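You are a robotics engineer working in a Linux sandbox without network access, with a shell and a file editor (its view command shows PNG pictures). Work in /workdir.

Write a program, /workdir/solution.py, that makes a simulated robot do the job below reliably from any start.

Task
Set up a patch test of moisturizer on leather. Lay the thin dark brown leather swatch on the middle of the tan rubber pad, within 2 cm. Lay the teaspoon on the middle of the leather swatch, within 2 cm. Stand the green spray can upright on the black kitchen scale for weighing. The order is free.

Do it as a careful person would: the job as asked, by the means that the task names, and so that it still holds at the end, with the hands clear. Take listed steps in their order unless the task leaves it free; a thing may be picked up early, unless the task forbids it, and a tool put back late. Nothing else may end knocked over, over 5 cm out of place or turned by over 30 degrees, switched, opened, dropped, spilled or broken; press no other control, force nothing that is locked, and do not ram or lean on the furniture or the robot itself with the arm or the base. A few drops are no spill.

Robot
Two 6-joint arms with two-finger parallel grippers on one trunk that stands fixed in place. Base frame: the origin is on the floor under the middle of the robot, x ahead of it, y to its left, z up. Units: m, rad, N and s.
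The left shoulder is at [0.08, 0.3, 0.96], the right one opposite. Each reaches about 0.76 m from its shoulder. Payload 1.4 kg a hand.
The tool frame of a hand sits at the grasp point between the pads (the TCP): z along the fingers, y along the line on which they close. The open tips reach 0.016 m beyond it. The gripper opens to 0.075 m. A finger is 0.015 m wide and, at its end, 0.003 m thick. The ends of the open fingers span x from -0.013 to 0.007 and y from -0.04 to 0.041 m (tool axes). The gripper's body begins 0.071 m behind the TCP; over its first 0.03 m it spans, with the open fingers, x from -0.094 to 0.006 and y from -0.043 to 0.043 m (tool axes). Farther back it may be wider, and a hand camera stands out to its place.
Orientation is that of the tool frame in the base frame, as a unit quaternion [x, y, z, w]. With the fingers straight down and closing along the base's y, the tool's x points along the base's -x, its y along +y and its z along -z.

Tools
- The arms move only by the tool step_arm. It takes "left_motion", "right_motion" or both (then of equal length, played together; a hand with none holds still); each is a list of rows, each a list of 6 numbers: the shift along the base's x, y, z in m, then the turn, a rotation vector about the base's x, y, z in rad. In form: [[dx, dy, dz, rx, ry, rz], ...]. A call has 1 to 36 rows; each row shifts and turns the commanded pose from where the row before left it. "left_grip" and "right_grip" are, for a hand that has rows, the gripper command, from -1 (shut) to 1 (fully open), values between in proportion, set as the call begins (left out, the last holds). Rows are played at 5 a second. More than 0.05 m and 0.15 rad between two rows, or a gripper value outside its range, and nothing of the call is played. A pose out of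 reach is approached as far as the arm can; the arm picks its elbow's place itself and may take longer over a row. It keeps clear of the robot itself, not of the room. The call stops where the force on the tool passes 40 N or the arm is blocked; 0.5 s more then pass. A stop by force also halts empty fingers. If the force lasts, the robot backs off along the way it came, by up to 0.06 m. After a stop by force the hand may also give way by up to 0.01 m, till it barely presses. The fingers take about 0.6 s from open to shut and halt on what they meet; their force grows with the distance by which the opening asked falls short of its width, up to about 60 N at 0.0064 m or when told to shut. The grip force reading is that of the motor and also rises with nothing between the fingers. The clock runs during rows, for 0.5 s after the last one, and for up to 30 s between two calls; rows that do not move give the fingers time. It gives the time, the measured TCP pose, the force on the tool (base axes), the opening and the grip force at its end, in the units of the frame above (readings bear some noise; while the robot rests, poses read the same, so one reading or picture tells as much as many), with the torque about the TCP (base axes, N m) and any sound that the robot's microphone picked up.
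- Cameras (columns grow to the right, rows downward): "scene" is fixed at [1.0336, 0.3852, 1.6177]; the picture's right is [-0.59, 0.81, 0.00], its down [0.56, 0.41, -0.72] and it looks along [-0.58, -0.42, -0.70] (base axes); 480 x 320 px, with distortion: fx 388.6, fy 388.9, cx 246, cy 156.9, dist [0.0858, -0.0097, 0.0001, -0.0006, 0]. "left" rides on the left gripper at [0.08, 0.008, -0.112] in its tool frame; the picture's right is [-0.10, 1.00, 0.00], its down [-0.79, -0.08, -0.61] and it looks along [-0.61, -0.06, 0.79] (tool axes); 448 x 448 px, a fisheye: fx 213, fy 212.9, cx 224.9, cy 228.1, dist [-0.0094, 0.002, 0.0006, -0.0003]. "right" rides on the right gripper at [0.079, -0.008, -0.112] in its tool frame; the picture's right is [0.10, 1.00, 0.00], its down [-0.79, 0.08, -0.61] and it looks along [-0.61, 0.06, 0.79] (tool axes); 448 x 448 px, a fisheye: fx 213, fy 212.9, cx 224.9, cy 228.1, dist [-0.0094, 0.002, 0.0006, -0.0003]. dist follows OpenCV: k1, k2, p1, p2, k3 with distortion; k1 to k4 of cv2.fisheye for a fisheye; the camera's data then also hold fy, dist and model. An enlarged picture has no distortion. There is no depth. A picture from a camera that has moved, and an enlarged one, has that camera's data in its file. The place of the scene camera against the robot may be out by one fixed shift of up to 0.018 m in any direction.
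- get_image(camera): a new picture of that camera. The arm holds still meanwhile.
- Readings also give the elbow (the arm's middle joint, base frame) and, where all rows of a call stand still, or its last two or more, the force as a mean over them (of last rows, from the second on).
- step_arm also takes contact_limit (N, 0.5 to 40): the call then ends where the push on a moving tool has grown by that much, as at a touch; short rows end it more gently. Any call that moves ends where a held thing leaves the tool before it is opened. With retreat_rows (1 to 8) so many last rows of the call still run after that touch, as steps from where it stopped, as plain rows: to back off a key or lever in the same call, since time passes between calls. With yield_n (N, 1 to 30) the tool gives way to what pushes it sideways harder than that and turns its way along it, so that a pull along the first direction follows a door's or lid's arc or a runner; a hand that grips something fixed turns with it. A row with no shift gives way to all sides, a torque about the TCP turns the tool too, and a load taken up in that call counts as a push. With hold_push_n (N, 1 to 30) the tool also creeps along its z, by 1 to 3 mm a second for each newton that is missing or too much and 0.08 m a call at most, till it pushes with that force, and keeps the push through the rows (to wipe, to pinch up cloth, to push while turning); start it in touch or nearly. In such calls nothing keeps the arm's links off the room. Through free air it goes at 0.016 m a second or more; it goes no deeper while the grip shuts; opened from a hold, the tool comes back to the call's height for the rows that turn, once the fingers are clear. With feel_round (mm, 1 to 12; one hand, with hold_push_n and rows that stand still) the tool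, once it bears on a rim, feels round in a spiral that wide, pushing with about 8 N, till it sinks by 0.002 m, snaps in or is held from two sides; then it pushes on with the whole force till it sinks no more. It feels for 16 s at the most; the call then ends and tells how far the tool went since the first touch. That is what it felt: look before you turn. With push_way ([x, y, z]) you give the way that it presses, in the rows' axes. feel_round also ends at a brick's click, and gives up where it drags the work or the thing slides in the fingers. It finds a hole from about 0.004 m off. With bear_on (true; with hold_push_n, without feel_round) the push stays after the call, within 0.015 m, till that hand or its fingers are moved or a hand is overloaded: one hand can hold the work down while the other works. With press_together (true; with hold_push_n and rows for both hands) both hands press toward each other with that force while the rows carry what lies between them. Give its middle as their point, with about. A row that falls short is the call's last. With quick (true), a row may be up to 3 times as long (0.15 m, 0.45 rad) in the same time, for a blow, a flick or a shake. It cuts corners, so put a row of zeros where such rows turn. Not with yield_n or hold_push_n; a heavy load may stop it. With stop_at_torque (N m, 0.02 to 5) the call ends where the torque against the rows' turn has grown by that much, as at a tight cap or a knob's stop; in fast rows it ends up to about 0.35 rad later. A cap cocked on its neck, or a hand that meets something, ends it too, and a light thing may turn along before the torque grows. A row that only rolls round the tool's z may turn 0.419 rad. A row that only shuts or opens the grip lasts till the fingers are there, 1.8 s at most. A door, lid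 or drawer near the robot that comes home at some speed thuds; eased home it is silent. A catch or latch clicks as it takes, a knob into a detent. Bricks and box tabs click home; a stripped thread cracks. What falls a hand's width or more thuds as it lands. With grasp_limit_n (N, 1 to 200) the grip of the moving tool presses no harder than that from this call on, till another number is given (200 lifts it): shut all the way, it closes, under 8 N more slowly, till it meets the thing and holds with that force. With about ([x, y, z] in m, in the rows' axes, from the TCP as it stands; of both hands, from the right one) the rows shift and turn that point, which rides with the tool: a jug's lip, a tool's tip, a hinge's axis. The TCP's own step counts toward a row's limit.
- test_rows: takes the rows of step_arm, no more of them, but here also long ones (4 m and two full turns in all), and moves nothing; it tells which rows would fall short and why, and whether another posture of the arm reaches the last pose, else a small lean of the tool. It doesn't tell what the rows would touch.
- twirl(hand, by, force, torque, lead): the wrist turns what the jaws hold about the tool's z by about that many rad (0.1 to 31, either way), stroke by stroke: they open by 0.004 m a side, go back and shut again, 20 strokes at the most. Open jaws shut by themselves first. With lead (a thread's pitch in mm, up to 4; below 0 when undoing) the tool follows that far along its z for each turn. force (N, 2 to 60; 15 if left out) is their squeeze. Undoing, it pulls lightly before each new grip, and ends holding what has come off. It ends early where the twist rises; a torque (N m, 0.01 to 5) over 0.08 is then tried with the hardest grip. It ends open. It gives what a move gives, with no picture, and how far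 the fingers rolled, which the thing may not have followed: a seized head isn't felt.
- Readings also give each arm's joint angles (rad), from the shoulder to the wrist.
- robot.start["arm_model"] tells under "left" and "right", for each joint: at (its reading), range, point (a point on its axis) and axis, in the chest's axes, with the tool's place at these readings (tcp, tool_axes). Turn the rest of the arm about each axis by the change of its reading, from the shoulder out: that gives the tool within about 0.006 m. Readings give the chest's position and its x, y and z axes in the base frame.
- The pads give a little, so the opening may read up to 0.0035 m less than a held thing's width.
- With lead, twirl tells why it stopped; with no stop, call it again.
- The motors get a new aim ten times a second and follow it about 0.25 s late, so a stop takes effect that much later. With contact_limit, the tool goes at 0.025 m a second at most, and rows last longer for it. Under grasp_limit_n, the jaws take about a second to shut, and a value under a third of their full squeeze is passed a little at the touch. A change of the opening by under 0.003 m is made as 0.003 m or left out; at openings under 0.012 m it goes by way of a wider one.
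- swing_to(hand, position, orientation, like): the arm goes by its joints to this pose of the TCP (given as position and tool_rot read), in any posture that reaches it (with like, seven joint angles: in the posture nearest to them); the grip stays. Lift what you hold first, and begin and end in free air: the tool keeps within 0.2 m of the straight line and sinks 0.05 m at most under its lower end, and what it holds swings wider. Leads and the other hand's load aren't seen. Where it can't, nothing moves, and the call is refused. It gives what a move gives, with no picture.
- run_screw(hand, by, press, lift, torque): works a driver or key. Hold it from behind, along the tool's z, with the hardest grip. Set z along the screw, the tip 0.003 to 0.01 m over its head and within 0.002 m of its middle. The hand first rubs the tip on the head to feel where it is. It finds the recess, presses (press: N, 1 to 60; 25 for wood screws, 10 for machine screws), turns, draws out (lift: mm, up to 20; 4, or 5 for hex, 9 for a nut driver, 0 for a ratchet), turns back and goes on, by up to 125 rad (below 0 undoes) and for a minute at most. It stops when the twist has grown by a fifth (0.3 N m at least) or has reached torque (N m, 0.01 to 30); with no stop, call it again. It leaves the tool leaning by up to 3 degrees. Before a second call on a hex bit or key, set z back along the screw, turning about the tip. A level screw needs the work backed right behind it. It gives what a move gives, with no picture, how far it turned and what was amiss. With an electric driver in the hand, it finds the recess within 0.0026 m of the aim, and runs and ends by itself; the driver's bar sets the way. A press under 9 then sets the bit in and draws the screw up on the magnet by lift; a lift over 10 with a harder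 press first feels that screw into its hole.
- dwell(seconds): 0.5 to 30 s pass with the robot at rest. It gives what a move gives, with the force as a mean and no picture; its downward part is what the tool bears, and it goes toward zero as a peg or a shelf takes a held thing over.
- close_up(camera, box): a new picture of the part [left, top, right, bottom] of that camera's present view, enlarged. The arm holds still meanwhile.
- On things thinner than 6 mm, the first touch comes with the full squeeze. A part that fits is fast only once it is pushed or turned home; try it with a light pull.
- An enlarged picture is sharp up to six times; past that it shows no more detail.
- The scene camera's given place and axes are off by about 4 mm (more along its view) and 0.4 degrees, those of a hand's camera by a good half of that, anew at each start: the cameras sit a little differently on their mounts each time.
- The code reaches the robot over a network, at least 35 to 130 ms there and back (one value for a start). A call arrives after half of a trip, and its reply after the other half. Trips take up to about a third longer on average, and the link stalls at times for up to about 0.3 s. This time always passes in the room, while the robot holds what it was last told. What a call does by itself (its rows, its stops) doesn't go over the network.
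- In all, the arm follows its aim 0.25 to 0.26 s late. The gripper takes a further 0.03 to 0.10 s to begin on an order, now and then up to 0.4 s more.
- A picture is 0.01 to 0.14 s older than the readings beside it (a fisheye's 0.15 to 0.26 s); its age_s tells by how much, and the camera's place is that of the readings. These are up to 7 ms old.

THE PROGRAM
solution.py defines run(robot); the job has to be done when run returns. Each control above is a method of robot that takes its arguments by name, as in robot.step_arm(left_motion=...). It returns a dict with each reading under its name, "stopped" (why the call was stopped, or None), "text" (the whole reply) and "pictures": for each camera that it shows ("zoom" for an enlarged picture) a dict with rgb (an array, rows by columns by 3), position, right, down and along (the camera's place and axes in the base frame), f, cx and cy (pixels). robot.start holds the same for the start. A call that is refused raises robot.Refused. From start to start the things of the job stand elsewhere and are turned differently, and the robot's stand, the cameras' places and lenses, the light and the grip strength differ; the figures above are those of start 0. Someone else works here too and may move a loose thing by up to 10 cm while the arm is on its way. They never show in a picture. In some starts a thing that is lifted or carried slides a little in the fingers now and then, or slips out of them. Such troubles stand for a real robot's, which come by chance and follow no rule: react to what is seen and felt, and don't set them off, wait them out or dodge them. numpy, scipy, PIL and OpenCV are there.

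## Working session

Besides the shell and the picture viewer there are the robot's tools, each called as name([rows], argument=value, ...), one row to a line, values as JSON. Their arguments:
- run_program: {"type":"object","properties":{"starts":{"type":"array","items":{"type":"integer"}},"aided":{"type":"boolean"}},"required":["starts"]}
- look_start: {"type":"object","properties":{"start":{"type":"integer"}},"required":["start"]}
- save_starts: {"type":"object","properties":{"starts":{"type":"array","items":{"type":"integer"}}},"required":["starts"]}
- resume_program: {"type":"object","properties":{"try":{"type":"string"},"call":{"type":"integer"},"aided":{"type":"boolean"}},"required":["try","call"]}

Start 0 reads:
clock: 0.0
left_position: [0.3982, 0.3031, 0.886]
left_tool_rot: [0.0, 1.0, 0.004, 0.003]
left_wrist_force: [0.0, 0.1, 0.7]
left_moment: [0.02, 0.02, -0.03]
left_finger_gap: 0.075
left_finger_force: 0.0
left_joint angles: [-0.005, 0.464, 0.0, 1.625, 1.045, 1.578, -0.005]
left_elbow: [0.1979, 0.3011, 1.1961]
right_position: [0.3974, -0.3021, 0.8851]
right_tool_rot: [-0.001, 1.0, -0.001, 0.002]
right_wrist_force: [-1.1, 0.4, -0.1]
right_moment: [-0.02, 0.0, -0.02]
right_finger_gap: 0.075
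right_finger_force: 0.1
right_joint angles: [-0.003, 0.466, 0.0, 1.628, 1.044, 1.573, -0.005]
right_elbow: [0.198, -0.301, 1.1959]
chest position: [0.0, 0.0001, 0.9601]
chest axes: [[1.0, 0.0, 0.0], [0.0, 1.0, 0.0], [0.0, 0.0, 1.0]]
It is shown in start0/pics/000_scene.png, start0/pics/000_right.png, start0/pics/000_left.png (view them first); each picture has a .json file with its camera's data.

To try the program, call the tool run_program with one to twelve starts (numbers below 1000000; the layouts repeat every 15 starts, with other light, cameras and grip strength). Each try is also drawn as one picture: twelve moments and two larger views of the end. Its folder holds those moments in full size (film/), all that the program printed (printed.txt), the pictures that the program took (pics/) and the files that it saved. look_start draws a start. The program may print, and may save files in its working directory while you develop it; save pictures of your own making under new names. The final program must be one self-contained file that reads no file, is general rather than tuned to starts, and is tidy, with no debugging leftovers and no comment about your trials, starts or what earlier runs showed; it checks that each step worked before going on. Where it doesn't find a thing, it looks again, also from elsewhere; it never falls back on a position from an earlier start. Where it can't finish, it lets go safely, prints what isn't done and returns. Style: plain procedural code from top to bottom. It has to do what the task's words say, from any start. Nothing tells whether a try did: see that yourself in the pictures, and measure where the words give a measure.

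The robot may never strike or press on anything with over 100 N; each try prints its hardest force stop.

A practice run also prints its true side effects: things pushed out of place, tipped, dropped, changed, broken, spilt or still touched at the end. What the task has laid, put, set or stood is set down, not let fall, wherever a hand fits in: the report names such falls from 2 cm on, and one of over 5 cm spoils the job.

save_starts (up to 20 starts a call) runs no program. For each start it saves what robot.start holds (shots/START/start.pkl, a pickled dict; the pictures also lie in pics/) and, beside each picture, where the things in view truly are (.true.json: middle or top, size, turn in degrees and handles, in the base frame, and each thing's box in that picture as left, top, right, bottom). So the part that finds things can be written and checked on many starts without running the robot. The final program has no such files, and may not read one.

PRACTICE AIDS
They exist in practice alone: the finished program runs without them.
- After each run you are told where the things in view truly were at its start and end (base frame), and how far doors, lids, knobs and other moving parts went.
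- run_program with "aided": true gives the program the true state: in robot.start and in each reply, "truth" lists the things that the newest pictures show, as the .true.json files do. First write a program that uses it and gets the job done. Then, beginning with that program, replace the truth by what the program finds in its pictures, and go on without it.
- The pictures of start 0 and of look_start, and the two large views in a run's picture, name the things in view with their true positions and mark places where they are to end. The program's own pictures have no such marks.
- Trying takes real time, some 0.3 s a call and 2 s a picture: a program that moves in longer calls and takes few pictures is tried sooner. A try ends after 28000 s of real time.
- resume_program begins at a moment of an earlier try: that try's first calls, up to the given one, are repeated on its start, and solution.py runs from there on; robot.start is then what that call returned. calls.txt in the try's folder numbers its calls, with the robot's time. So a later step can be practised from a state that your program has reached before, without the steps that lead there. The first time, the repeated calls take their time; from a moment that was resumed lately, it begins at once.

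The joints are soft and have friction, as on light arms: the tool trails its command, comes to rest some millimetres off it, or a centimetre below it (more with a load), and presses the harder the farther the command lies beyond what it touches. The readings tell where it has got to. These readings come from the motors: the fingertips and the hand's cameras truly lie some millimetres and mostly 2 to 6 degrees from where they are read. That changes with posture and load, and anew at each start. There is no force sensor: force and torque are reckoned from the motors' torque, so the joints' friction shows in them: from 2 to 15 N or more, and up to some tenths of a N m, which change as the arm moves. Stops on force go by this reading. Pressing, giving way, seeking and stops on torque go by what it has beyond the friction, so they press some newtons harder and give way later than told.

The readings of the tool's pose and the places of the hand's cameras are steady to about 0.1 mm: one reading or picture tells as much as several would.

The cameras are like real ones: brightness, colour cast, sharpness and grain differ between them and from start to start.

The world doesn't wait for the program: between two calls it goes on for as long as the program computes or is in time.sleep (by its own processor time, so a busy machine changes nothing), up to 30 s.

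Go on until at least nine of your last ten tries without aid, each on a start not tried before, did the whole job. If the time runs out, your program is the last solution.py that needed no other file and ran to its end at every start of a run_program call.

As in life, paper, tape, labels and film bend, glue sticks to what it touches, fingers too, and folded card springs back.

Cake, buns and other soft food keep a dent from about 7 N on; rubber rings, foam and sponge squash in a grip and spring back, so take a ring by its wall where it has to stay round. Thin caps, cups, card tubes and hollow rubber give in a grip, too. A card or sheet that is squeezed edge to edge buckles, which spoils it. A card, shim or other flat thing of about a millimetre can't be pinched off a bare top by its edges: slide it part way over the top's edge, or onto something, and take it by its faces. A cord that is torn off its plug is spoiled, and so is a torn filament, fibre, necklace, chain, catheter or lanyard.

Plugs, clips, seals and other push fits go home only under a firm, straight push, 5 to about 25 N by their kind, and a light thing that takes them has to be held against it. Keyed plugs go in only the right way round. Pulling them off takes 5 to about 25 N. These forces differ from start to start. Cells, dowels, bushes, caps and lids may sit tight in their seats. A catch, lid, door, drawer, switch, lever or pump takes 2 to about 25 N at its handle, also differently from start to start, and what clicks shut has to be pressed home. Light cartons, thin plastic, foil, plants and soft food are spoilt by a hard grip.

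```bash
cd /workdir; ls -laR . | head -50; cat start0/pics/*.json; nproc; python3 -c "import cv2, scipy, numpy, sys; print(cv2.__version__, scipy.__version__, numpy.__version__, sys.version)"; pip list 2>/dev/null
```

```text
.:
total 16
drwxr-xr-x  4 agent agent 4096 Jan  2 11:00 .
drwxr-xr-x 22 root  root  4096 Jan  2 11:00 ..
drwxr-xr-x  2 agent agent 4096 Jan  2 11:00 pics
drwxr-xr-x  3 agent agent 4096 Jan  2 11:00 start0

./pics:
total 8
drwxr-xr-x 2 agent agent 4096 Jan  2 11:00 .
drwxr-xr-x 4 agent agent 4096 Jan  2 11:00 ..

./start0:
total 12
drwxr-xr-x 3 agent agent 4096 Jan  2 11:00 .
drwxr-xr-x 4 agent agent 4096 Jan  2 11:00 ..
drwxr-xr-x 2 agent agent 4096 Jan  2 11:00 pics

./start0/pics:
total 704
drwxr-xr-x 2 agent agent   4096 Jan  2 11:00 .
drwxr-xr-x 3 agent agent   4096 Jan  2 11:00 ..
-rw-r--r-- 1 agent agent    275 Jan  1  1970 000_left.json
-rw-r--r-- 1 agent agent 238697 Jan  1  1970 000_left.png
-rw-r--r-- 1 agent agent    274 Jan  1  1970 000_right.json
-rw-r--r-- 1 agent agent 250130 Jan  1  1970 000_right.png
-rw-r--r-- 1 agent agent    277 Jan  1  1970 000_scene.json
-rw-r--r-- 1 agent agent 201995 Jan  1  1970 000_scene.png
{"position": [0.3191, 0.3094, 0.9967], "right": [0.0983, 0.9951, 0.0086], "down": [0.7833, -0.0828, 0.6161], "along": [0.6138, -0.0539, -0.7876], "f": 213.0, "cx": 224.9, "cy": 228.1, "fy": 212.9, "dist": [-0.0094, 0.002, 0.0006, -0.0003], "model": "fisheye", "age_s": 0.223}{"position": [0.3174, -0.3083, 0.997], "right": [-0.0982, 0.9952, -0.0014], "down": [0.7855, 0.0784, 0.6139], "along": [0.611, 0.0591, -0.7894], "f": 213.0, "cx": 224.9, "cy": 228.1, "fy": 212.9, "dist": [-0.0094, 0.002, 0.0006, -0.0003], "model": "fisheye", "age_s": 0.181}{"position": [1.0336, 0.3852, 1.6177], "right": [-0.5914, 0.8064, 0.0], "down":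 [0.5624, 0.4125, -0.7166], "along": [-0.5779, -0.4238, -0.6974], "f": 388.6, "cx": 246.0, "cy": 156.9, "fy": 388.9, "dist": [0.0858, -0.0097, 0.0001, -0.0006, 0], "model": "radial", "age_s": 0.059}2
4.12.0 1.16.1 2.3.5 3.13.15 (main, Aug  5 2026, 12:25:43) [GCC 15.3.0]
```

View /workdir/start0/pics/000_scene.png

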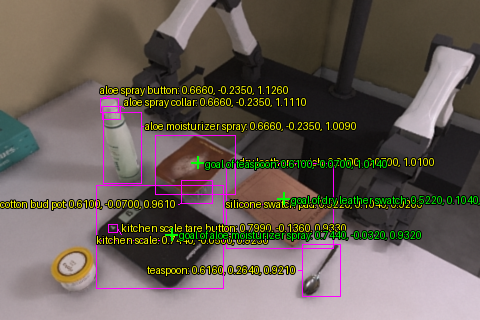

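View /workdir/start0/pics/000_right.png

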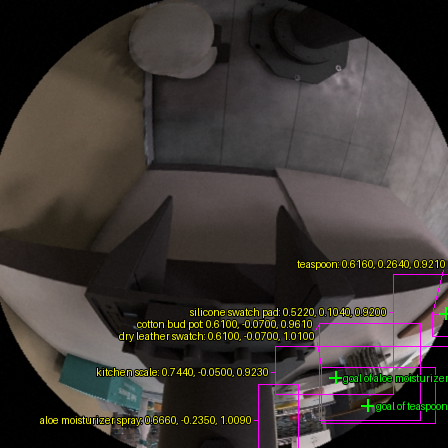

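View /workdir/start0/pics/000_left.png

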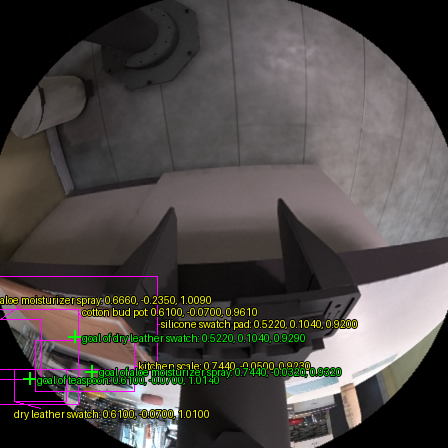

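save_starts(starts=[0,1,2,3,4,5,6,7,8,9,10,11,12,13,14])

```text
shots/0: start.pkl, pics/000_scene.true.json, pics/000_right.true.json, pics/000_left.true.json
shots/1: start.pkl, pics/000_scene.true.json, pics/000_right.true.json, pics/000_left.true.json
shots/2: start.pkl, pics/000_scene.true.json, pics/000_right.true.json, pics/000_left.true.json
shots/3: start.pkl, pics/000_scene.true.json, pics/000_right.true.json, pics/000_left.true.json
shots/4: start.pkl, pics/000_scene.true.json, pics/000_right.true.json, pics/000_left.true.json
shots/5: start.pkl, pics/000_scene.true.json, pics/000_right.true.json, pics/000_left.true.json
shots/6: start.pkl, pics/000_scene.true.json, pics/000_right.true.json, pics/000_left.true.json
shots/7: start.pkl, pics/000_scene.true.json, pics/000_right.true.json, pics/000_left.true.json
shots/8: start.pkl, pics/000_scene.true.json, pics/000_right.true.json, pics/000_left.true.json
shots/9: start.pkl, pics/000_scene.true.json, pics/000_right.true.json, pics/000_left.true.json
shots/10: start.pkl, pics/000_scene.true.json, pics/000_right.true.json, pics/000_left.true.json
shots/11: start.pkl, pics/000_scene.true.json, pics/000_right.true.json, pics/000_left.true.json
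shots/12: start.pkl, pics/000_scene.true.json, pics/000_right.true.json, pics/000_left.true.json
shots/13: start.pkl, pics/000_scene.true.json, pics/000_right.true.json, pics/000_left.true.json
shots/14: start.pkl, pics/000_scene.true.json, pics/000_right.true.json, pics/000_left.true.json
```

```bash
cd /workdir; ls -R shots/0; cat shots/0/pics/000_scene.true.json; echo; python3 -c "
import pickle
d=pickle.load(open('shots/0/start.pkl','rb'))
for k,v in d.items():
    if k=='pictures':
        for c,p in v.items(): print(c,{a:(b.shape if a=='rgb' else b) for a,b in p.items()})
    else: print(k,repr(v))
"
mkdir -p dev; python3 -c "
import cv2, numpy as np
ims=[cv2.imread(f'shots/{i}/pics/000_scene.png') for i in range(15)]
for i,im in enumerate(ims): cv2.putText(im,str(i),(5,20),0,0.7,(0,255,255),2)
cv2.imwrite('dev/m0.png',np.vstack([np.hstack(ims[r*3:r*3+3]) for r in range(3)]))
cv2.imwrite('dev/m1.png',np.vstack([np.hstack(ims[r*3:r*3+3]) for r in range(3,5)]))
"
```

```text
shots/0:
pics
start.pkl

shots/0/pics:
000_left.json
000_left.png
000_left.true.json
000_right.json
000_right.png
000_right.true.json
000_scene.json
000_scene.png
000_scene.true.json
{"time_s": 0.0, "things": [{"name": "dry leather swatch", "centre": [0.61, -0.07, 1.01], "size": [0.122, 0.152, 0.002], "yaw": -90.0, "tilt": 0, "foot_top_z": [1.009, 1.011], "box": [155, 135, 235, 194]}, {"name": "silicone swatch pad", "centre": [0.522, 0.104, 0.92], "size": [0.15, 0.2, 0.012], "yaw": 172.0, "tilt": 0, "foot_top_z": [0.914, 0.926], "box": [226, 163, 333, 248]}, {"name": "teaspoon", "centre": [0.616, 0.264, 0.921], "size": [0.14, 0.029, 0.014], "yaw": 0.0, "tilt": 0, "foot_top_z": [0.914, 0.928], "handles": [[0.597, 0.264, 0.921]], "box": [302, 244, 340, 296]}, {"name": "aloe moisturizer spray", "centre":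 [0.666, -0.235, 1.009], "size": [0.052, 0.052, 0.191], "yaw": 87.0, "tilt": 0, "foot_top_z": [0.914, 1.105], "box": [103, 112, 141, 183]}, {"name": "kitchen scale pan", "top": [0.744, -0.032, 0.932], "size": [0.146, 0.14], "yaw": 0.0}, {"name": "cotton bud pot", "centre": [0.61, -0.07, 0.961], "size": [0.074, 0.074, 0.095], "yaw": -90.0, "tilt": 0, "foot_top_z": [0.914, 1.009], "box": [181, 180, 212, 203]}, {"name": "aloe spray collar", "centre": [0.666, -0.235, 1.111], "handles": [[0.666, -0.235, 1.113]], "moves": "turns", "axis": [0.0, 0.0, 1.0], "pivot": [0.666, -0.235, 1.104], "now": 0.0, "shut_open": [0.0, 35.0], "box": [102, 106, 120, 119]}, {"name": "aloe spray button", "centre": [0.666, -0.235, 1.126], "handles": [[0.666, -0.235, 1.136]], "moves": "slides", "axis": [0.0, 0.0, -1.0], "now": -0.0, "shut_open": [0.0, 0.004], "box": [100, 98, 118, 112]}, {"name": "kitchen scale", "centre": [0.744, -0.05, 0.923], "size": [0.17, 0.22, 0.018], "yaw": 0.0, "tilt": 0, "foot_top_z": [0.914, 0.932], "box": [96, 185, 223, 288]}, {"name": "kitchen scale tare button", "centre": [0.799, -0.136, 0.933], "handles": [[0.799, -0.136, 0.935]], "moves": "slides", "axis": [0.0, 0.0, -1.0], "now": -0.0, "shut_open": [0.0, 0.002], "box": [108, 224, 117, 232]}]}
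stopped None
text 'clock: 0.0\nleft_position: [0.3982, 0.3031, 0.886]\nleft_tool_rot: [0.0, 1.0, 0.004, 0.003]\nleft_wrist_force: [0.0, 0.1, 0.7]\nleft_moment: [0.02, 0.02, -0.03]\nleft_finger_gap: 0.075\nleft_finger_force: 0.0\nleft_joint angles: [-0.005, 0.464, 0.0, 1.625, 1.045, 1.578, -0.005]\nleft_elbow: [0.1979, 0.3011, 1.1961]\nright_position: [0.3974, -0.3021, 0.8851]\nright_tool_rot: [-0.001, 1.0, -0.001, 0.002]\nright_wrist_force: [-1.1, 0.4, -0.1]\nright_moment: [-0.02, 0.0, -0.02]\nright_finger_gap: 0.075\nright_finger_force: 0.1\nright_joint angles: [-0.003, 0.466, 0.0, 1.628, 1.044, 1.573, -0.005]\nright_elbow: [0.198, -0.301, 1.1959]\nchest position: [0.0, 0.0001, 0.9601]\nchest axes: [[1.0, 0.0, 0.0], [0.0, 1.0, 0.0], [0.0, 0.0, 1.0]]'
clock 0.0
left_position [0.3982, 0.3031, 0.886]
left_tool_rot [0.0, 1.0, 0.004, 0.003]
left_wrist_force [0.0, 0.1, 0.7]
left_moment [0.02, 0.02, -0.03]
left_finger_gap 0.075
left_finger_force 0.0
left_joint angles [-0.005, 0.464, 0.0, 1.625, 1.045, 1.578, -0.005]
left_elbow [0.1979, 0.3011, 1.1961]
right_position [0.3974, -0.3021, 0.8851]
right_tool_rot [-0.001, 1.0, -0.001, 0.002]
right_wrist_force [-1.1, 0.4, -0.1]
right_moment [-0.02, 0.0, -0.02]
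right_finger_gap 0.075
right_finger_force 0.1
right_joint angles [-0.003, 0.466, 0.0, 1.628, 1.044, 1.573, -0.005]
right_elbow [0.198, -0.301, 1.1959]
chest position [0.0, 0.0001, 0.9601]
chest axes [[1.0, 0.0, 0.0], [0.0, 1.0, 0.0], [0.0, 0.0, 1.0]]
scene {'position': array([1.0336, 0.3852, 1.6177]), 'right': array([-0.5914,  0.8064,  0.    ]), 'down': array([ 0.5624,  0.4125, -0.7166]), 'along': array([-0.5779, -0.4238, -0.6974]), 'f': 388.6, 'cx': 246.0, 'cy': 156.9, 'fy': 388.9, 'dist': array([ 0.0858, -0.0097,  0.0001, -0.0006,  0.    ]), 'model': 'radial', 'age_s': 0.059, 'rgb': (320, 480, 3)}
right {'position': array([ 0.3174, -0.3083,  0.997 ]), 'right': array([-0.0982,  0.9952, -0.0014]), 'down': array([0.7855, 0.0784, 0.6139]), 'along': array([ 0.611 ,  0.0591, -0.7894]), 'f': 213.0, 'cx': 224.9, 'cy': 228.1, 'fy': 212.9, 'dist': array([-0.0094,  0.002 ,  0.0006, -0.0003]), 'model': 'fisheye', 'age_s': 0.181, 'rgb': (448, 448, 3)}
left {'position': array([0.3191, 0.3094, 0.9967]), 'right': array([0.0983, 0.9951, 0.0086]), 'down': array([ 0.7833, -0.0828,  0.6161]), 'along': array([ 0.6138, -0.0539, -0.7876]), 'f': 213.0, 'cx': 224.9, 'cy': 228.1, 'fy': 212.9, 'dist': array([-0.0094,  0.002 ,  0.0006, -0.0003]), 'model': 'fisheye', 'age_s': 0.223, 'rgb': (448, 448, 3)}
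arm_model {'left': {'at': [-0.00524, 0.46461, 0.0, 1.62525, 1.04563, 1.57795, -0.00506], 'range': [[-2.58309, 3.01942], [-1.53589, 2.05949], [0.0, 0.0], [0.03491, 3.05433], [-1.53589, 1.53589], [0.03491, 3.10669], [-2.05949, 2.05949]], 'point': [[0.06, 0.3, -0.0409], [0.08, 0.3001, 0.0], [0.08, 0.3001, 0.0], [0.1983, 0.3007, 0.236], [0.4408, 0.302, 0.1666], [0.4807, 0.3022, 0.0928], [0.4414, 0.3023, 0.0573]], 'axis': [[0.0, 0.0, -1.0], [-0.0053, 1.0, 0.0], [0.0, 0.0, 0.0], [-0.0053, 1.0, 0.0], [-0.0053, 1.0, 0.0], [1.0, 0.0053, 0.0061], [-0.006, -0.0072, 1.0]], 'slides': [False, False, False, False, False, False, False], 'tcp': [0.3982, 0.3032, -0.074], 'tool_axes': [[-1.0, -0.0002, -0.006], [-0.0003, 1.0, 0.0072], [0.006, 0.0072, -1.0]]}, 'right': {'at': [-0.00436, 0.46548, 0.0, 1.62909, 1.04441, 1.57254, -0.00593], 'range': [[-2.58309, 3.01942], [-1.53589, 2.05949], [0.0, 0.0], [0.03491, 3.05433], [-1.53589, 1.53589], [0.03491, 3.10669], [-2.05949, 2.05949]], 'point': [[0.06, -0.3, -0.0409], [0.08, -0.3001, 0.0], [0.08, -0.3001, 0.0], [0.1985, -0.3006, 0.2359], [0.4407, -0.3016, 0.1654], [0.4804, -0.3018, 0.0915], [0.441, -0.3017, 0.0561]], 'axis': [[0.0, 0.0, 1.0], [0.0043, 1.0, 0.0], [0.0, 0.0, 0.0], [0.0043, 1.0, 0.0], [0.0043, 1.0, 0.0], [-1.0, 0.0043, -0.0027], [0.0027, -0.0018, -1.0]], 'slides': [False, False, False, False, False, False, False], 'tcp': [0.3973, -0.302, -0.0751], 'tool_axes': [[-1.0, -0.0015, -0.0027], [-0.0015, 1.0, -0.0018], [0.0027, -0.0018, -1.0]]}}
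```

View /workdir/dev/m0.png

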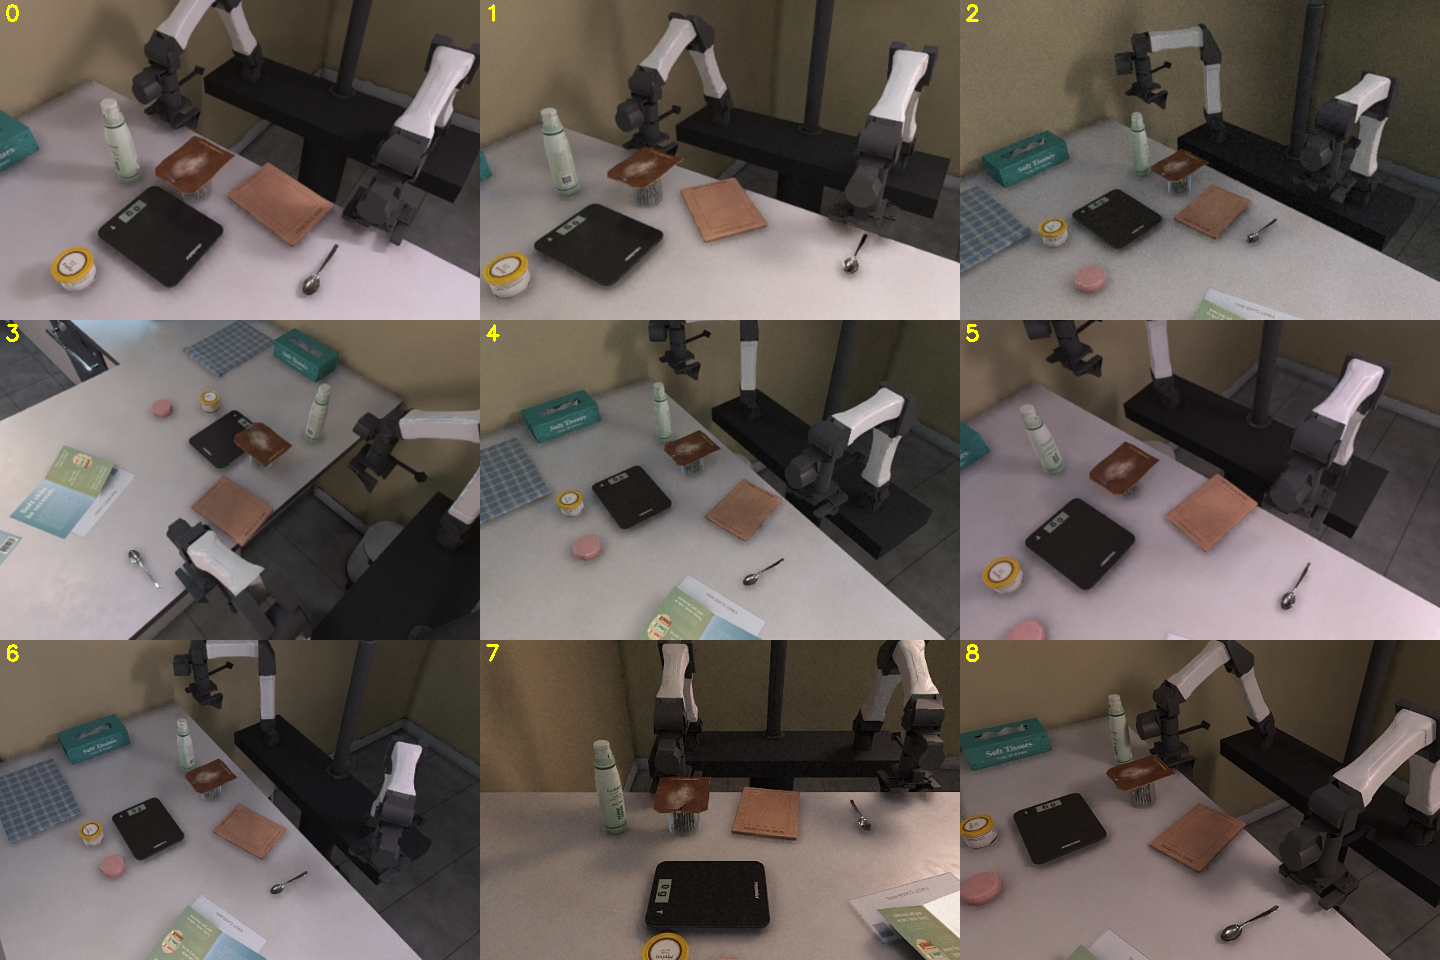

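View /workdir/dev/m1.png

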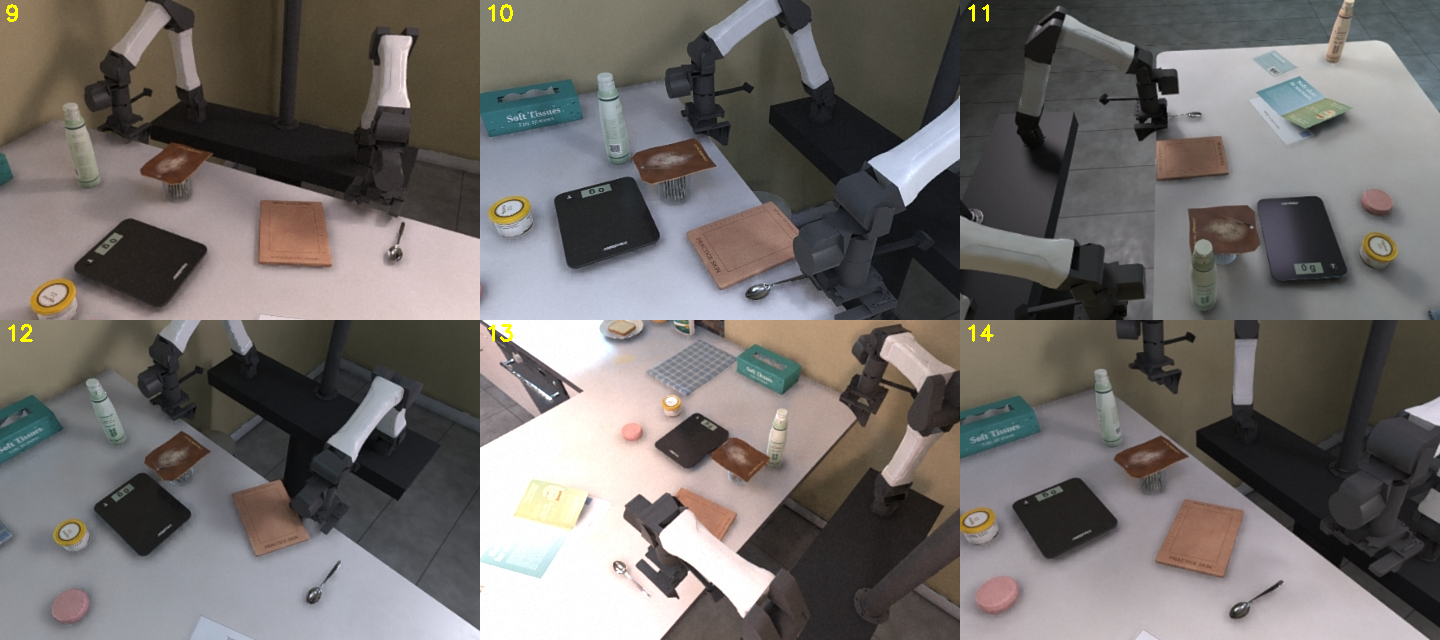

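```bash
cd /workdir; cat > dev/tab.py <<'E'
import pickle, json, sys, numpy as np
for i in map(int,sys.argv[1:]):
    d=pickle.load(open(f'shots/{i}/start.pkl','rb'))
    T={}
    for c in ['scene','left','right']:
        for t in json.load(open(f'shots/{i}/pics/000_{c}.true.json'))['things']: T[t['name']]=t
    print('==',i,'chest',d['chest position'],'L',d['left_position'],'R',d['right_position'],'cam',d['pictures']['scene']['position'],d['pictures']['scene']['f'], d['pictures']['left']['f'])
    for n,t in T.items():
        if 'size' in t: print('   ',n,t.get('centre',t.get('top')),t['size'],t['yaw'],t.get('foot_top_z'),t.get('handles',''))
E
python3 dev/tab.py 0 1 2 3 4 5 6 7 8 9 10 11 12 13 14
```

```text
== 0 chest [0.0, 0.0001, 0.9601] L [0.3982, 0.3031, 0.886] R [0.3974, -0.3021, 0.8851] cam [1.0336 0.3852 1.6177] 388.6 213.0
    dry leather swatch [0.61, -0.07, 1.01] [0.122, 0.152, 0.002] -90.0 [1.009, 1.011] 
    silicone swatch pad [0.522, 0.104, 0.92] [0.15, 0.2, 0.012] 172.0 [0.914, 0.926] 
    teaspoon [0.616, 0.264, 0.921] [0.14, 0.029, 0.014] 0.0 [0.914, 0.928] [[0.597, 0.264, 0.921]]
    aloe moisturizer spray [0.666, -0.235, 1.009] [0.052, 0.052, 0.191] 87.0 [0.914, 1.105] 
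    kitchen scale pan [0.744, -0.032, 0.932] [0.146, 0.14] 0.0 None 
    cotton bud pot [0.61, -0.07, 0.961] [0.074, 0.074, 0.095] -90.0 [0.914, 1.009] 
    kitchen scale [0.744, -0.05, 0.923] [0.17, 0.22, 0.018] 0.0 [0.914, 0.932] 
== 1 chest [0.0002, -0.0001, 0.9601] L [0.3964, 0.303, 0.8866] R [0.3968, -0.3027, 0.8859] cam [1.2184 0.4292 1.5269] 411.8 213.0
    dry leather swatch [0.61, -0.17, 1.01] [0.122, 0.152, 0.002] -90.0 [1.009, 1.011] 
    silicone swatch pad [0.549, 0.004, 0.92] [0.15, 0.2, 0.012] -38.0 [0.914, 0.926] 
    teaspoon [0.533, 0.32, 0.921] [0.14, 0.029, 0.014] 0.0 [0.914, 0.928] [[0.514, 0.32, 0.921]]
    aloe moisturizer spray [0.683, -0.366, 1.009] [0.052, 0.052, 0.191] 10.0 [0.914, 1.105] 
    kitchen scale pan [0.782, -0.132, 0.932] [0.146, 0.14] 0.0 None 
    cotton bud pot [0.61, -0.17, 0.961] [0.074, 0.074, 0.095] -90.0 [0.914, 1.009] 
    kitchen scale [0.782, -0.15, 0.923] [0.17, 0.22, 0.018] 0.0 [0.914, 0.932] 
== 2 chest [0.0, -0.0001, 0.96] L [0.3059, 0.3007, 1.0331] R [0.2369, -0.4632, 1.0344] cam [1.2192 0.6795 1.7402] 427.6 213.0
    dry leather swatch [0.46, -0.12, 1.01] [0.122, 0.152, 0.002] -90.0 [1.009, 1.011] 
    silicone swatch pad [0.466, 0.029, 0.92] [0.15, 0.2, 0.012] 97.0 [0.914, 0.926] 
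    teaspoon [0.442, 0.189, 0.921] [0.14, 0.029, 0.014] 0.0 [0.914, 0.928] [[0.423, 0.189, 0.921]]
    aloe moisturizer spray [0.473, -0.283, 1.009] [0.052, 0.052, 0.191] -141.0 [0.914, 1.105] 
    kitchen scale pan [0.68, -0.135, 0.932] [0.146, 0.14] 0.0 None 
    cotton bud pot [0.46, -0.12, 0.961] [0.074, 0.074, 0.095] -90.0 [0.914, 1.009] 
== 3 chest [-0.0, 0.0, 0.9599] L [0.3975, 0.2973, 0.8853] R [0.3057, -0.3003, 0.8845] cam [0.1578 0.4371 1.8048] 340.0 213.0
    dry leather swatch [0.61, -0.07, 1.01] [0.122, 0.152, 0.002] -90.0 [1.009, 1.011] 
    silicone swatch pad [0.54, 0.117, 0.92] [0.15, 0.2, 0.012] -82.0 [0.914, 0.926] 
    teaspoon [0.561, 0.407, 0.921] [0.14, 0.029, 0.014] 0.0 [0.914, 0.928] [[0.542, 0.407, 0.921]]
    aloe moisturizer spray [0.561, -0.272, 1.009] [0.052, 0.052, 0.191] 38.0 [0.914, 1.105] 
    kitchen scale pan [0.751, -0.032, 0.932] [0.146, 0.14] 0.0 None 
    cotton bud pot [0.61, -0.07, 0.961] [0.074, 0.074, 0.095] -90.0 [0.914, 1.009] 
== 4 chest [0.0001, -0.0001, 0.9601] L [0.3058, 0.3022, 1.0334] R [0.2366, -0.463, 1.0344] cam [0.974  0.7553 1.8894] 427.6 213.0
    dry leather swatch [0.46, -0.12, 1.01] [0.122, 0.152, 0.002] -90.0 [1.009, 1.011] 
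    silicone swatch pad [0.429, 0.117, 0.92] [0.15, 0.2, 0.012] -73.0 [0.914, 0.926] 
    teaspoon [0.523, 0.321, 0.921] [0.14, 0.029, 0.014] 0.0 [0.914, 0.928] [[0.504, 0.321, 0.921]]
    aloe moisturizer spray [0.449, -0.313, 1.009] [0.052, 0.052, 0.191] -124.0 [0.914, 1.105] 
    kitchen scale pan [0.68, -0.105, 0.932] [0.146, 0.14] 0.0 None 
    cotton bud pot [0.46, -0.12, 0.961] [0.074, 0.074, 0.095] -90.0 [0.914, 1.009] 
== 5 chest [0.0002, -0.0001, 0.9601] L [0.3063, 0.3027, 1.0334] R [0.2362, -0.4626, 1.0346] cam [0.8716 0.4113 1.7627] 387.2 213.0
    dry leather swatch [0.46, -0.12, 1.01] [0.122, 0.152, 0.002] -90.0 [1.009, 1.011] 
    silicone swatch pad [0.384, 0.105, 0.92] [0.15, 0.2, 0.012] -99.0 [0.914, 0.926] 
    teaspoon [0.438, 0.38, 0.921] [0.14, 0.029, 0.014] 0.0 [0.914, 0.928] [[0.419, 0.38, 0.921]]
    aloe moisturizer spray [0.522, -0.343, 1.009] [0.052, 0.052, 0.191] -174.0 [0.914, 1.105] 
    kitchen scale pan [0.646, -0.082, 0.932] [0.146, 0.14] 0.0 None 
    cotton bud pot [0.46, -0.12, 0.961] [0.074, 0.074, 0.095] -90.0 [0.914, 1.009] 
== 6 chest [-0.0001, -0.0001, 0.9599] L [0.2367, 0.4628, 1.0346] R [0.2376, -0.4641, 1.0349] cam [0.9445 0.8008 2.0309] 427.6 213.0
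    dry leather swatch [0.46, -0.12, 1.01] [0.122, 0.152, 0.002] -90.0 [1.009, 1.011] 
    silicone swatch pad [0.438, 0.092, 0.92] [0.15, 0.2, 0.012] 22.0 [0.914, 0.926] 
    teaspoon [0.449, 0.321, 0.921] [0.14, 0.029, 0.014] 0.0 [0.914, 0.928] [[0.43, 0.321, 0.921]]
    aloe moisturizer spray [0.462, -0.291, 1.009] [0.052, 0.052, 0.191] 63.0 [0.914, 1.105] 
    kitchen scale pan [0.714, -0.082, 0.932] [0.146, 0.14] 0.0 None 
    cotton bud pot [0.46, -0.12, 0.961] [0.074, 0.074, 0.095] -90.0 [0.914, 1.009] 
== 7 chest [-0.0001, -0.0001, 0.9602] L [0.3974, 0.3005, 0.8874] R [0.3983, -0.3002, 0.886] cam [ 1.4029 -0.1571  1.5114] 422.4 213.0
    dry leather swatch [0.61, -0.27, 1.01] [0.122, 0.152, 0.002] -90.0 [1.009, 1.011] 
    silicone swatch pad [0.549, -0.07, 0.92] [0.15, 0.2, 0.012] 80.0 [0.914, 0.926] 
    teaspoon [0.561, 0.15, 0.921] [0.14, 0.029, 0.014] 0.0 [0.914, 0.928] [[0.542, 0.15, 0.921]]
    aloe moisturizer spray [0.612, -0.43, 1.009] [0.052, 0.052, 0.191] 142.0 [0.914, 1.105] 
    kitchen scale pan [0.83, -0.186, 0.932] [0.146, 0.14] 0.0 None 
    cotton bud pot [0.61, -0.27, 0.961] [0.074, 0.074, 0.095] -90.0 [0.914, 1.009] 
    kitchen scale [0.83, -0.204, 0.923] [0.17, 0.22, 0.018] 0.0 [0.914, 0.932] 
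== 8 chest [0.0002, 0.0001, 0.96] L [0.3976, 0.3032, 0.8868] R [0.3978, -0.3015, 0.8852] cam [0.9407 0.6274 1.5444] 380.0 213.0
    dry leather swatch [0.61, -0.17, 1.01] [0.122, 0.152, 0.002] -90.0 [1.009, 1.011] 
    silicone swatch pad [0.558, 0.035, 0.92] [0.15, 0.2, 0.012] 111.0 [0.914, 0.926] 
    teaspoon [0.609, 0.298, 0.921] [0.14, 0.029, 0.014] 0.0 [0.914, 0.928] [[0.59, 0.298, 0.921]]
    aloe moisturizer spray [0.57, -0.382, 1.009] [0.052, 0.052, 0.191] 98.0 [0.914, 1.105] 
    kitchen scale pan [0.83, -0.163, 0.932] [0.146, 0.14] 0.0 None 
    cotton bud pot [0.61, -0.17, 0.961] [0.074, 0.074, 0.095] -90.0 [0.914, 1.009] 
== 9 chest [-0.0001, -0.0001, 0.9601] L [0.2923, 0.3777, 0.8845] R [0.2921, -0.3757, 0.8842] cam [1.1987 0.4447 1.5812] 427.6 213.0
    dry leather swatch [0.51, -0.07, 1.01] [0.122, 0.152, 0.002] -90.0 [1.009, 1.011] 
    silicone swatch pad [0.512, 0.235, 0.92] [0.15, 0.2, 0.012] -67.0 [0.914, 0.926] 
    teaspoon [0.44, 0.449, 0.921] [0.14, 0.029, 0.014] 0.0 [0.914, 0.928] [[0.421, 0.449, 0.921]]
    aloe moisturizer spray [0.569, -0.302, 1.009] [0.052, 0.052, 0.191] -76.0 [0.914, 1.105] 
    kitchen scale pan [0.73, 0.011, 0.932] [0.146, 0.14] 0.0 None 
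    cotton bud pot [0.51, -0.07, 0.961] [0.074, 0.074, 0.095] -90.0 [0.914, 1.009] 
== 10 chest [-0.0, 0.0001, 0.96] L [0.3967, 0.2981, 0.8859] R [0.3978, -0.3031, 0.8854] cam [0.8228 0.6398 1.5243] 427.6 213.0
    dry leather swatch [0.61, -0.07, 1.01] [0.122, 0.152, 0.002] -90.0 [1.009, 1.011] 
    silicone swatch pad [0.528, 0.122, 0.92] [0.15, 0.2, 0.012] 93.0 [0.914, 0.926] 
    teaspoon [0.522, 0.234, 0.921] [0.14, 0.029, 0.014] 0.0 [0.914, 0.928] [[0.503, 0.234, 0.921]]
    aloe moisturizer spray [0.688, -0.257, 1.009] [0.052, 0.052, 0.191] 15.0 [0.914, 1.105] 
    kitchen scale pan [0.764, -0.032, 0.932] [0.146, 0.14] 0.0 None 
    cotton bud pot [0.61, -0.07, 0.961] [0.074, 0.074, 0.095] -90.0 [0.914, 1.009] 
    kitchen scale [0.764, -0.05, 0.923] [0.17, 0.22, 0.018] 0.0 [0.914, 0.932] 
== 11 chest [-0.0001, -0.0, 0.9602] L [0.3967, 0.2974, 0.8853] R [0.3069, -0.3005, 0.8848] cam [ 0.5479 -0.6002  1.7315] 382.7 213.0
    dry leather swatch [0.61, -0.17, 1.01] [0.122, 0.152, 0.002] -90.0 [1.009, 1.011] 
    silicone swatch pad [0.552, 0.13, 0.92] [0.15, 0.2, 0.012] 92.0 [0.914, 0.926] 
    teaspoon [0.526, 0.309, 0.921] [0.14, 0.029, 0.014] 0.0 [0.914, 0.928] [[0.507, 0.309, 0.921]]
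    aloe moisturizer spray [0.559, -0.279, 1.009] [0.052, 0.052, 0.191] 1.0 [0.914, 1.105] 
    kitchen scale pan [0.796, -0.132, 0.932] [0.146, 0.14] 0.0 None 
    cotton bud pot [0.61, -0.17, 0.961] [0.074, 0.074, 0.095] -90.0 [0.914, 1.009] 
== 12 chest [-0.0001, 0.0001, 0.96] L [0.3981, 0.2976, 0.8854] R [0.3956, -0.2997, 0.8845] cam [0.9275 0.4692 1.7347] 344.7 213.0
    dry leather swatch [0.61, -0.07, 1.01] [0.122, 0.152, 0.002] -90.0 [1.009, 1.011] 
    silicone swatch pad [0.54, 0.207, 0.92] [0.15, 0.2, 0.012] 152.0 [0.914, 0.926] 
    teaspoon [0.588, 0.42, 0.921] [0.14, 0.029, 0.014] 0.0 [0.914, 0.928] [[0.569, 0.42, 0.921]]
    aloe moisturizer spray [0.646, -0.329, 1.009] [0.052, 0.052, 0.191] 152.0 [0.914, 1.105] 
    kitchen scale pan [0.761, -0.032, 0.932] [0.146, 0.14] 0.0 None 
    cotton bud pot [0.61, -0.07, 0.961] [0.074, 0.074, 0.095] -90.0 [0.914, 1.009] 
    kitchen scale [0.761, -0.05, 0.923] [0.17, 0.22, 0.018] 0.0 [0.914, 0.932] 
== 13 chest [-0.0001, -0.0001, 0.9599] L [0.3056, 0.3014, 1.0328] R [0.2384, -0.4618, 1.0342] cam [0.0653 0.4374 1.7694] 329.5 213.0
    dry leather swatch [0.46, -0.07, 1.01] [0.122, 0.152, 0.002] -90.0 [1.009, 1.011] 
    silicone swatch pad [0.455, 0.137, 0.92] [0.15, 0.2, 0.012] 102.0 [0.914, 0.926] 
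    teaspoon [0.459, 0.371, 0.921] [0.14, 0.029, 0.014] 0.0 [0.914, 0.928] [[0.44, 0.371, 0.921]]
    aloe moisturizer spray [0.41, -0.192, 1.009] [0.052, 0.052, 0.191] -149.0 [0.914, 1.105] 
    kitchen scale pan [0.68, -0.065, 0.932] [0.146, 0.14] 0.0 None 
    cotton bud pot [0.46, -0.07, 0.961] [0.074, 0.074, 0.095] -90.0 [0.914, 1.009] 
== 14 chest [-0.0002, -0.0001, 0.96] L [0.3056, 0.2999, 1.032] R [0.237, -0.4642, 1.0344] cam [0.874  0.5072 1.6129] 421.4 213.0
    dry leather swatch [0.46, -0.22, 1.01] [0.122, 0.152, 0.002] -90.0 [1.009, 1.011] 
    silicone swatch pad [0.466, -0.006, 0.92] [0.15, 0.2, 0.012] 126.0 [0.914, 0.926] 
    teaspoon [0.483, 0.19, 0.921] [0.14, 0.029, 0.014] 0.0 [0.914, 0.928] [[0.464, 0.19, 0.921]]
    aloe moisturizer spray [0.444, -0.46, 1.009] [0.052, 0.052, 0.191] 70.0 [0.914, 1.105] 
    kitchen scale pan [0.68, -0.231, 0.932] [0.146, 0.14] 0.0 None 
    cotton bud pot [0.46, -0.22, 0.961] [0.074, 0.074, 0.095] -90.0 [0.914, 1.009] 
```

```bash
cd /workdir; cat > solution.py <<'E'
import numpy as np, pickle
def run(robot):
    s=robot.start
    print([ (t['name'],t.get('box')) for t in s['truth']] if isinstance(s['truth'],list) else s['truth'])
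    out=[]
    for box in ([140,120,260,220],[290,225,370,305],[90,90,190,190],[110,0,230,140],[340,130,460,250]):
        r=robot.close_up(camera='scene',box=box)
        print(r.keys(), {k:(v.shape if k=='rgb' else v) for k,v in r['pictures']['zoom'].items()})
    print(r['text'])
    r=robot.step_arm(left_motion=[[0,0,0.04,0,0,0]]*5+[[0]*6]*2)
    print(r['text'], r['pictures'].keys())
    for i in range(3):
        r=robot.step_arm(left_motion=[[0]*6]*2)
        print(r['left_position'],r['left_tool_rot'],r['clock'])
    r=robot.step_arm(left_motion=[[0.02,-0.02,0,0,0,0]]*7+[[0]*6]*2)
    print(r['text'])
    r=robot.test_rows(left_motion=[[0.2,0,0,0,-1,0]])
    print(r)
    r=robot.get_image(camera='left')
    print(r.keys(), r['pictures'].keys())
    r=robot.close_up(camera='left',box=[120,100,330,310])
    print({k:(v.shape if k=='rgb' else v) for k,v in r['pictures']['zoom'].items()})
    r=robot.step_arm(left_motion=[[0]*6]*4,left_grip=-1)
    print(r['text'])
    r=robot.get_image(camera='left')
E
```

```text
(no output)
```

run_program(starts=[0], aided=true)

```text
start 0: the program ran to its end; ended at 7 s after 15 calls; force stops 0; side effects: none; picture: runs/002_start0/film.png
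truly, at the start (base frame, m): dry leather swatch middle [0.61, -0.07, 1.01], turned -90.0 degrees; silicone swatch pad middle [0.522, 0.104, 0.92], turned 172.0 degrees; teaspoon middle [0.616, 0.264, 0.921], turned 0.0 degrees; aloe moisturizer spray middle [0.666, -0.235, 1.009], turned 87.0 degrees; kitchen scale pan top [0.744, -0.032, 0.932], turned 0.0 degrees; cotton bud pot middle [0.61, -0.07, 0.961], turned -90.0 degrees; aloe spray collar middle [0.666, -0.235, 1.111], turned to 0.0 degrees (shut 0.0, open 35.0); aloe spray button middle [0.666, -0.235, 1.126], slid to -0.0 (shut 0.0, open 0.004); kitchen scale middle [0.744, -0.05, 0.923], turned 0.0 degrees; kitchen scale tare button middle [0.799, -0.136, 0.933], slid to -0.0 (shut 0.0, open 0.002)
truly, at the end (base frame, m): dry leather swatch middle [0.61, -0.07, 1.01], turned -90.0 degrees; silicone swatch pad middle [0.522, 0.104, 0.92], turned 172.0 degrees; teaspoon middle [0.616, 0.264, 0.921], turned 0.0 degrees; aloe moisturizer spray middle [0.666, -0.235, 1.009], turned 87.0 degrees; kitchen scale pan top [0.744, -0.032, 0.932], turned 0.0 degrees; cotton bud pot middle [0.61, -0.07, 0.961], turned -90.0 degrees; aloe spray collar middle [0.666, -0.235, 1.111], turned to 0.0 degrees (shut 0.0, open 35.0); aloe spray button middle [0.666, -0.235, 1.126], slid to -0.0 (shut 0.0, open 0.004); kitchen scale middle [0.744, -0.05, 0.923], turned 0.0 degrees; kitchen scale tare button middle [0.799, -0.136, 0.933], slid to -0.0 (shut 0.0, open 0.002)
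truly, parts that move: aloe spray collar turns from 0 (shut) to 35 (open) degrees: 0 at the start, 0 to 0 on the way, 0 at the end; aloe spray button slides from 0 (shut) to 4 (open) mm: -0 at the start, -0 to -0 on the way, -0 at the end; kitchen scale tare button slides from 0 (shut) to 2 (open) mm: -0 at the start, -0 to -0 on the way, -0 at the end
re': [0.616, 0.264, 0.921], 'size': [0.14, 0.029, 0.014], 'yaw': 0.0, 'tilt': 0, 'foot_top_z': [0.914, 0.928], 'handles': [[0.597, 0.264, 0.921]]}, {'name': 'aloe moisturizer spray', 'centre': [0.666, -0.235, 1.009], 'size': [0.052, 0.052, 0.191], 'yaw': 87.0, 'tilt': 0, 'foot_top_z': [0.914, 1.105]}, {'name': 'kitchen scale pan', 'top': [0.744, -0.032, 0.932], 'size': [0.146, 0.14], 'yaw': 0.0}, {'name': 'cotton bud pot', 'centre': [0.61, -0.07, 0.961], 'size': [0.074, 0.074, 0.095], 'yaw': -90.0, 'tilt': 0, 'foot_top_z': [0.914, 1.009]}, {'name': 'aloe spray collar', 'centre': [0.666, -0.235, 1.111], 'handles': [[0.666, -0.235, 1.113]], 'moves': 'turns', 'axis': [0.0, 0.0, 1.0], 'pivot': [0.666, -0.235, 1.104], 'now': 0.0, 'shut_open': [0.0, 35.0]}, {'name': 'aloe spray button', 'centre': [0.666, -0.235, 1.126], 'handles': [[0.666, -0.235, 1.136]], 'moves': 'slides', 'axis': [0.0, 0.0, -1.0], 'now': -0.0, 'shut_open': [0.0, 0.004]}, {'name': 'kitchen scale', 'centre': [0.744, -0.05, 0.923], 'size': [0.17, 0.22, 0.018], 'yaw': 0.0, 'tilt': 0, 'foot_top_z': [0.914, 0.932]}, {'name': 'kitchen scale tare button', 'centre': [0.799, -0.136, 0.933], 'handles': [[0.799, -0.136, 0.935]], 'moves': 'slides', 'axis': [0.0, 0.0, -1.0], 'now': -0.0, 'shut_open': [0.0, 0.002]}], 'pictures': {}}
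dict_keys(['stopped', 'text', 'taken', 'truth', 'pictures']) dict_keys(['left'])
{'position': array([0.3242, 0.3042, 1.1189]), 'right': array([0.0982, 0.9951, 0.01  ]), 'down': array([ 0.7722, -0.0826,  0.63  ]), 'along': array([ 0.6278, -0.0541, -0.7766]), 'f': 356.0, 'cx': 223.6, 'cy': 281.1, 'age_s': 0.203, 'rgb': (448, 448, 3)}
clock: 7.2
left_position: [0.4065, 0.2974, 1.0098]
left_tool_rot: [0.001, 1.0, 0.003, 0.013]
left_wrist_force: [-3.7, 1.2, -3.2]
left_mean force: [-4.63, 0.67, -2.37]
left_moment: [-0.03, -0.08, 0.0]
left_finger_gap: 0.0
left_finger_force: 42.0
left_joint angles: [0.01, 0.463, 0.0, 1.127, 1.524, 1.578, 0.009]
left_elbow: [0.1981, 0.2988, 1.1961]
right_position: [0.3974, -0.3024, 0.8851]
right_tool_rot: [0.0, 1.0, -0.001, 0.002]
right_wrist_force: [0.1, 0.2, 0.2]
right_mean force: [-0.11, -0.21, -0.03]
right_moment: [-0.02, -0.01, 0.01]
right_finger_gap: 0.075
right_finger_force: 0.1
right_joint angles: [-0.005, 0.466, 0.0, 1.628, 1.044, 1.573, -0.005]
right_elbow: [0.198, -0.301, 1.1959]
left joints allow a turn about the tool's z of: [2.094, -2.094]
chest position: [0.0, 0.0001, 0.9601]
chest axes: [[1.0, 0.0, 0.0], [0.0, 1.0, 0.0], [0.0, 0.0, 1.0]]
```

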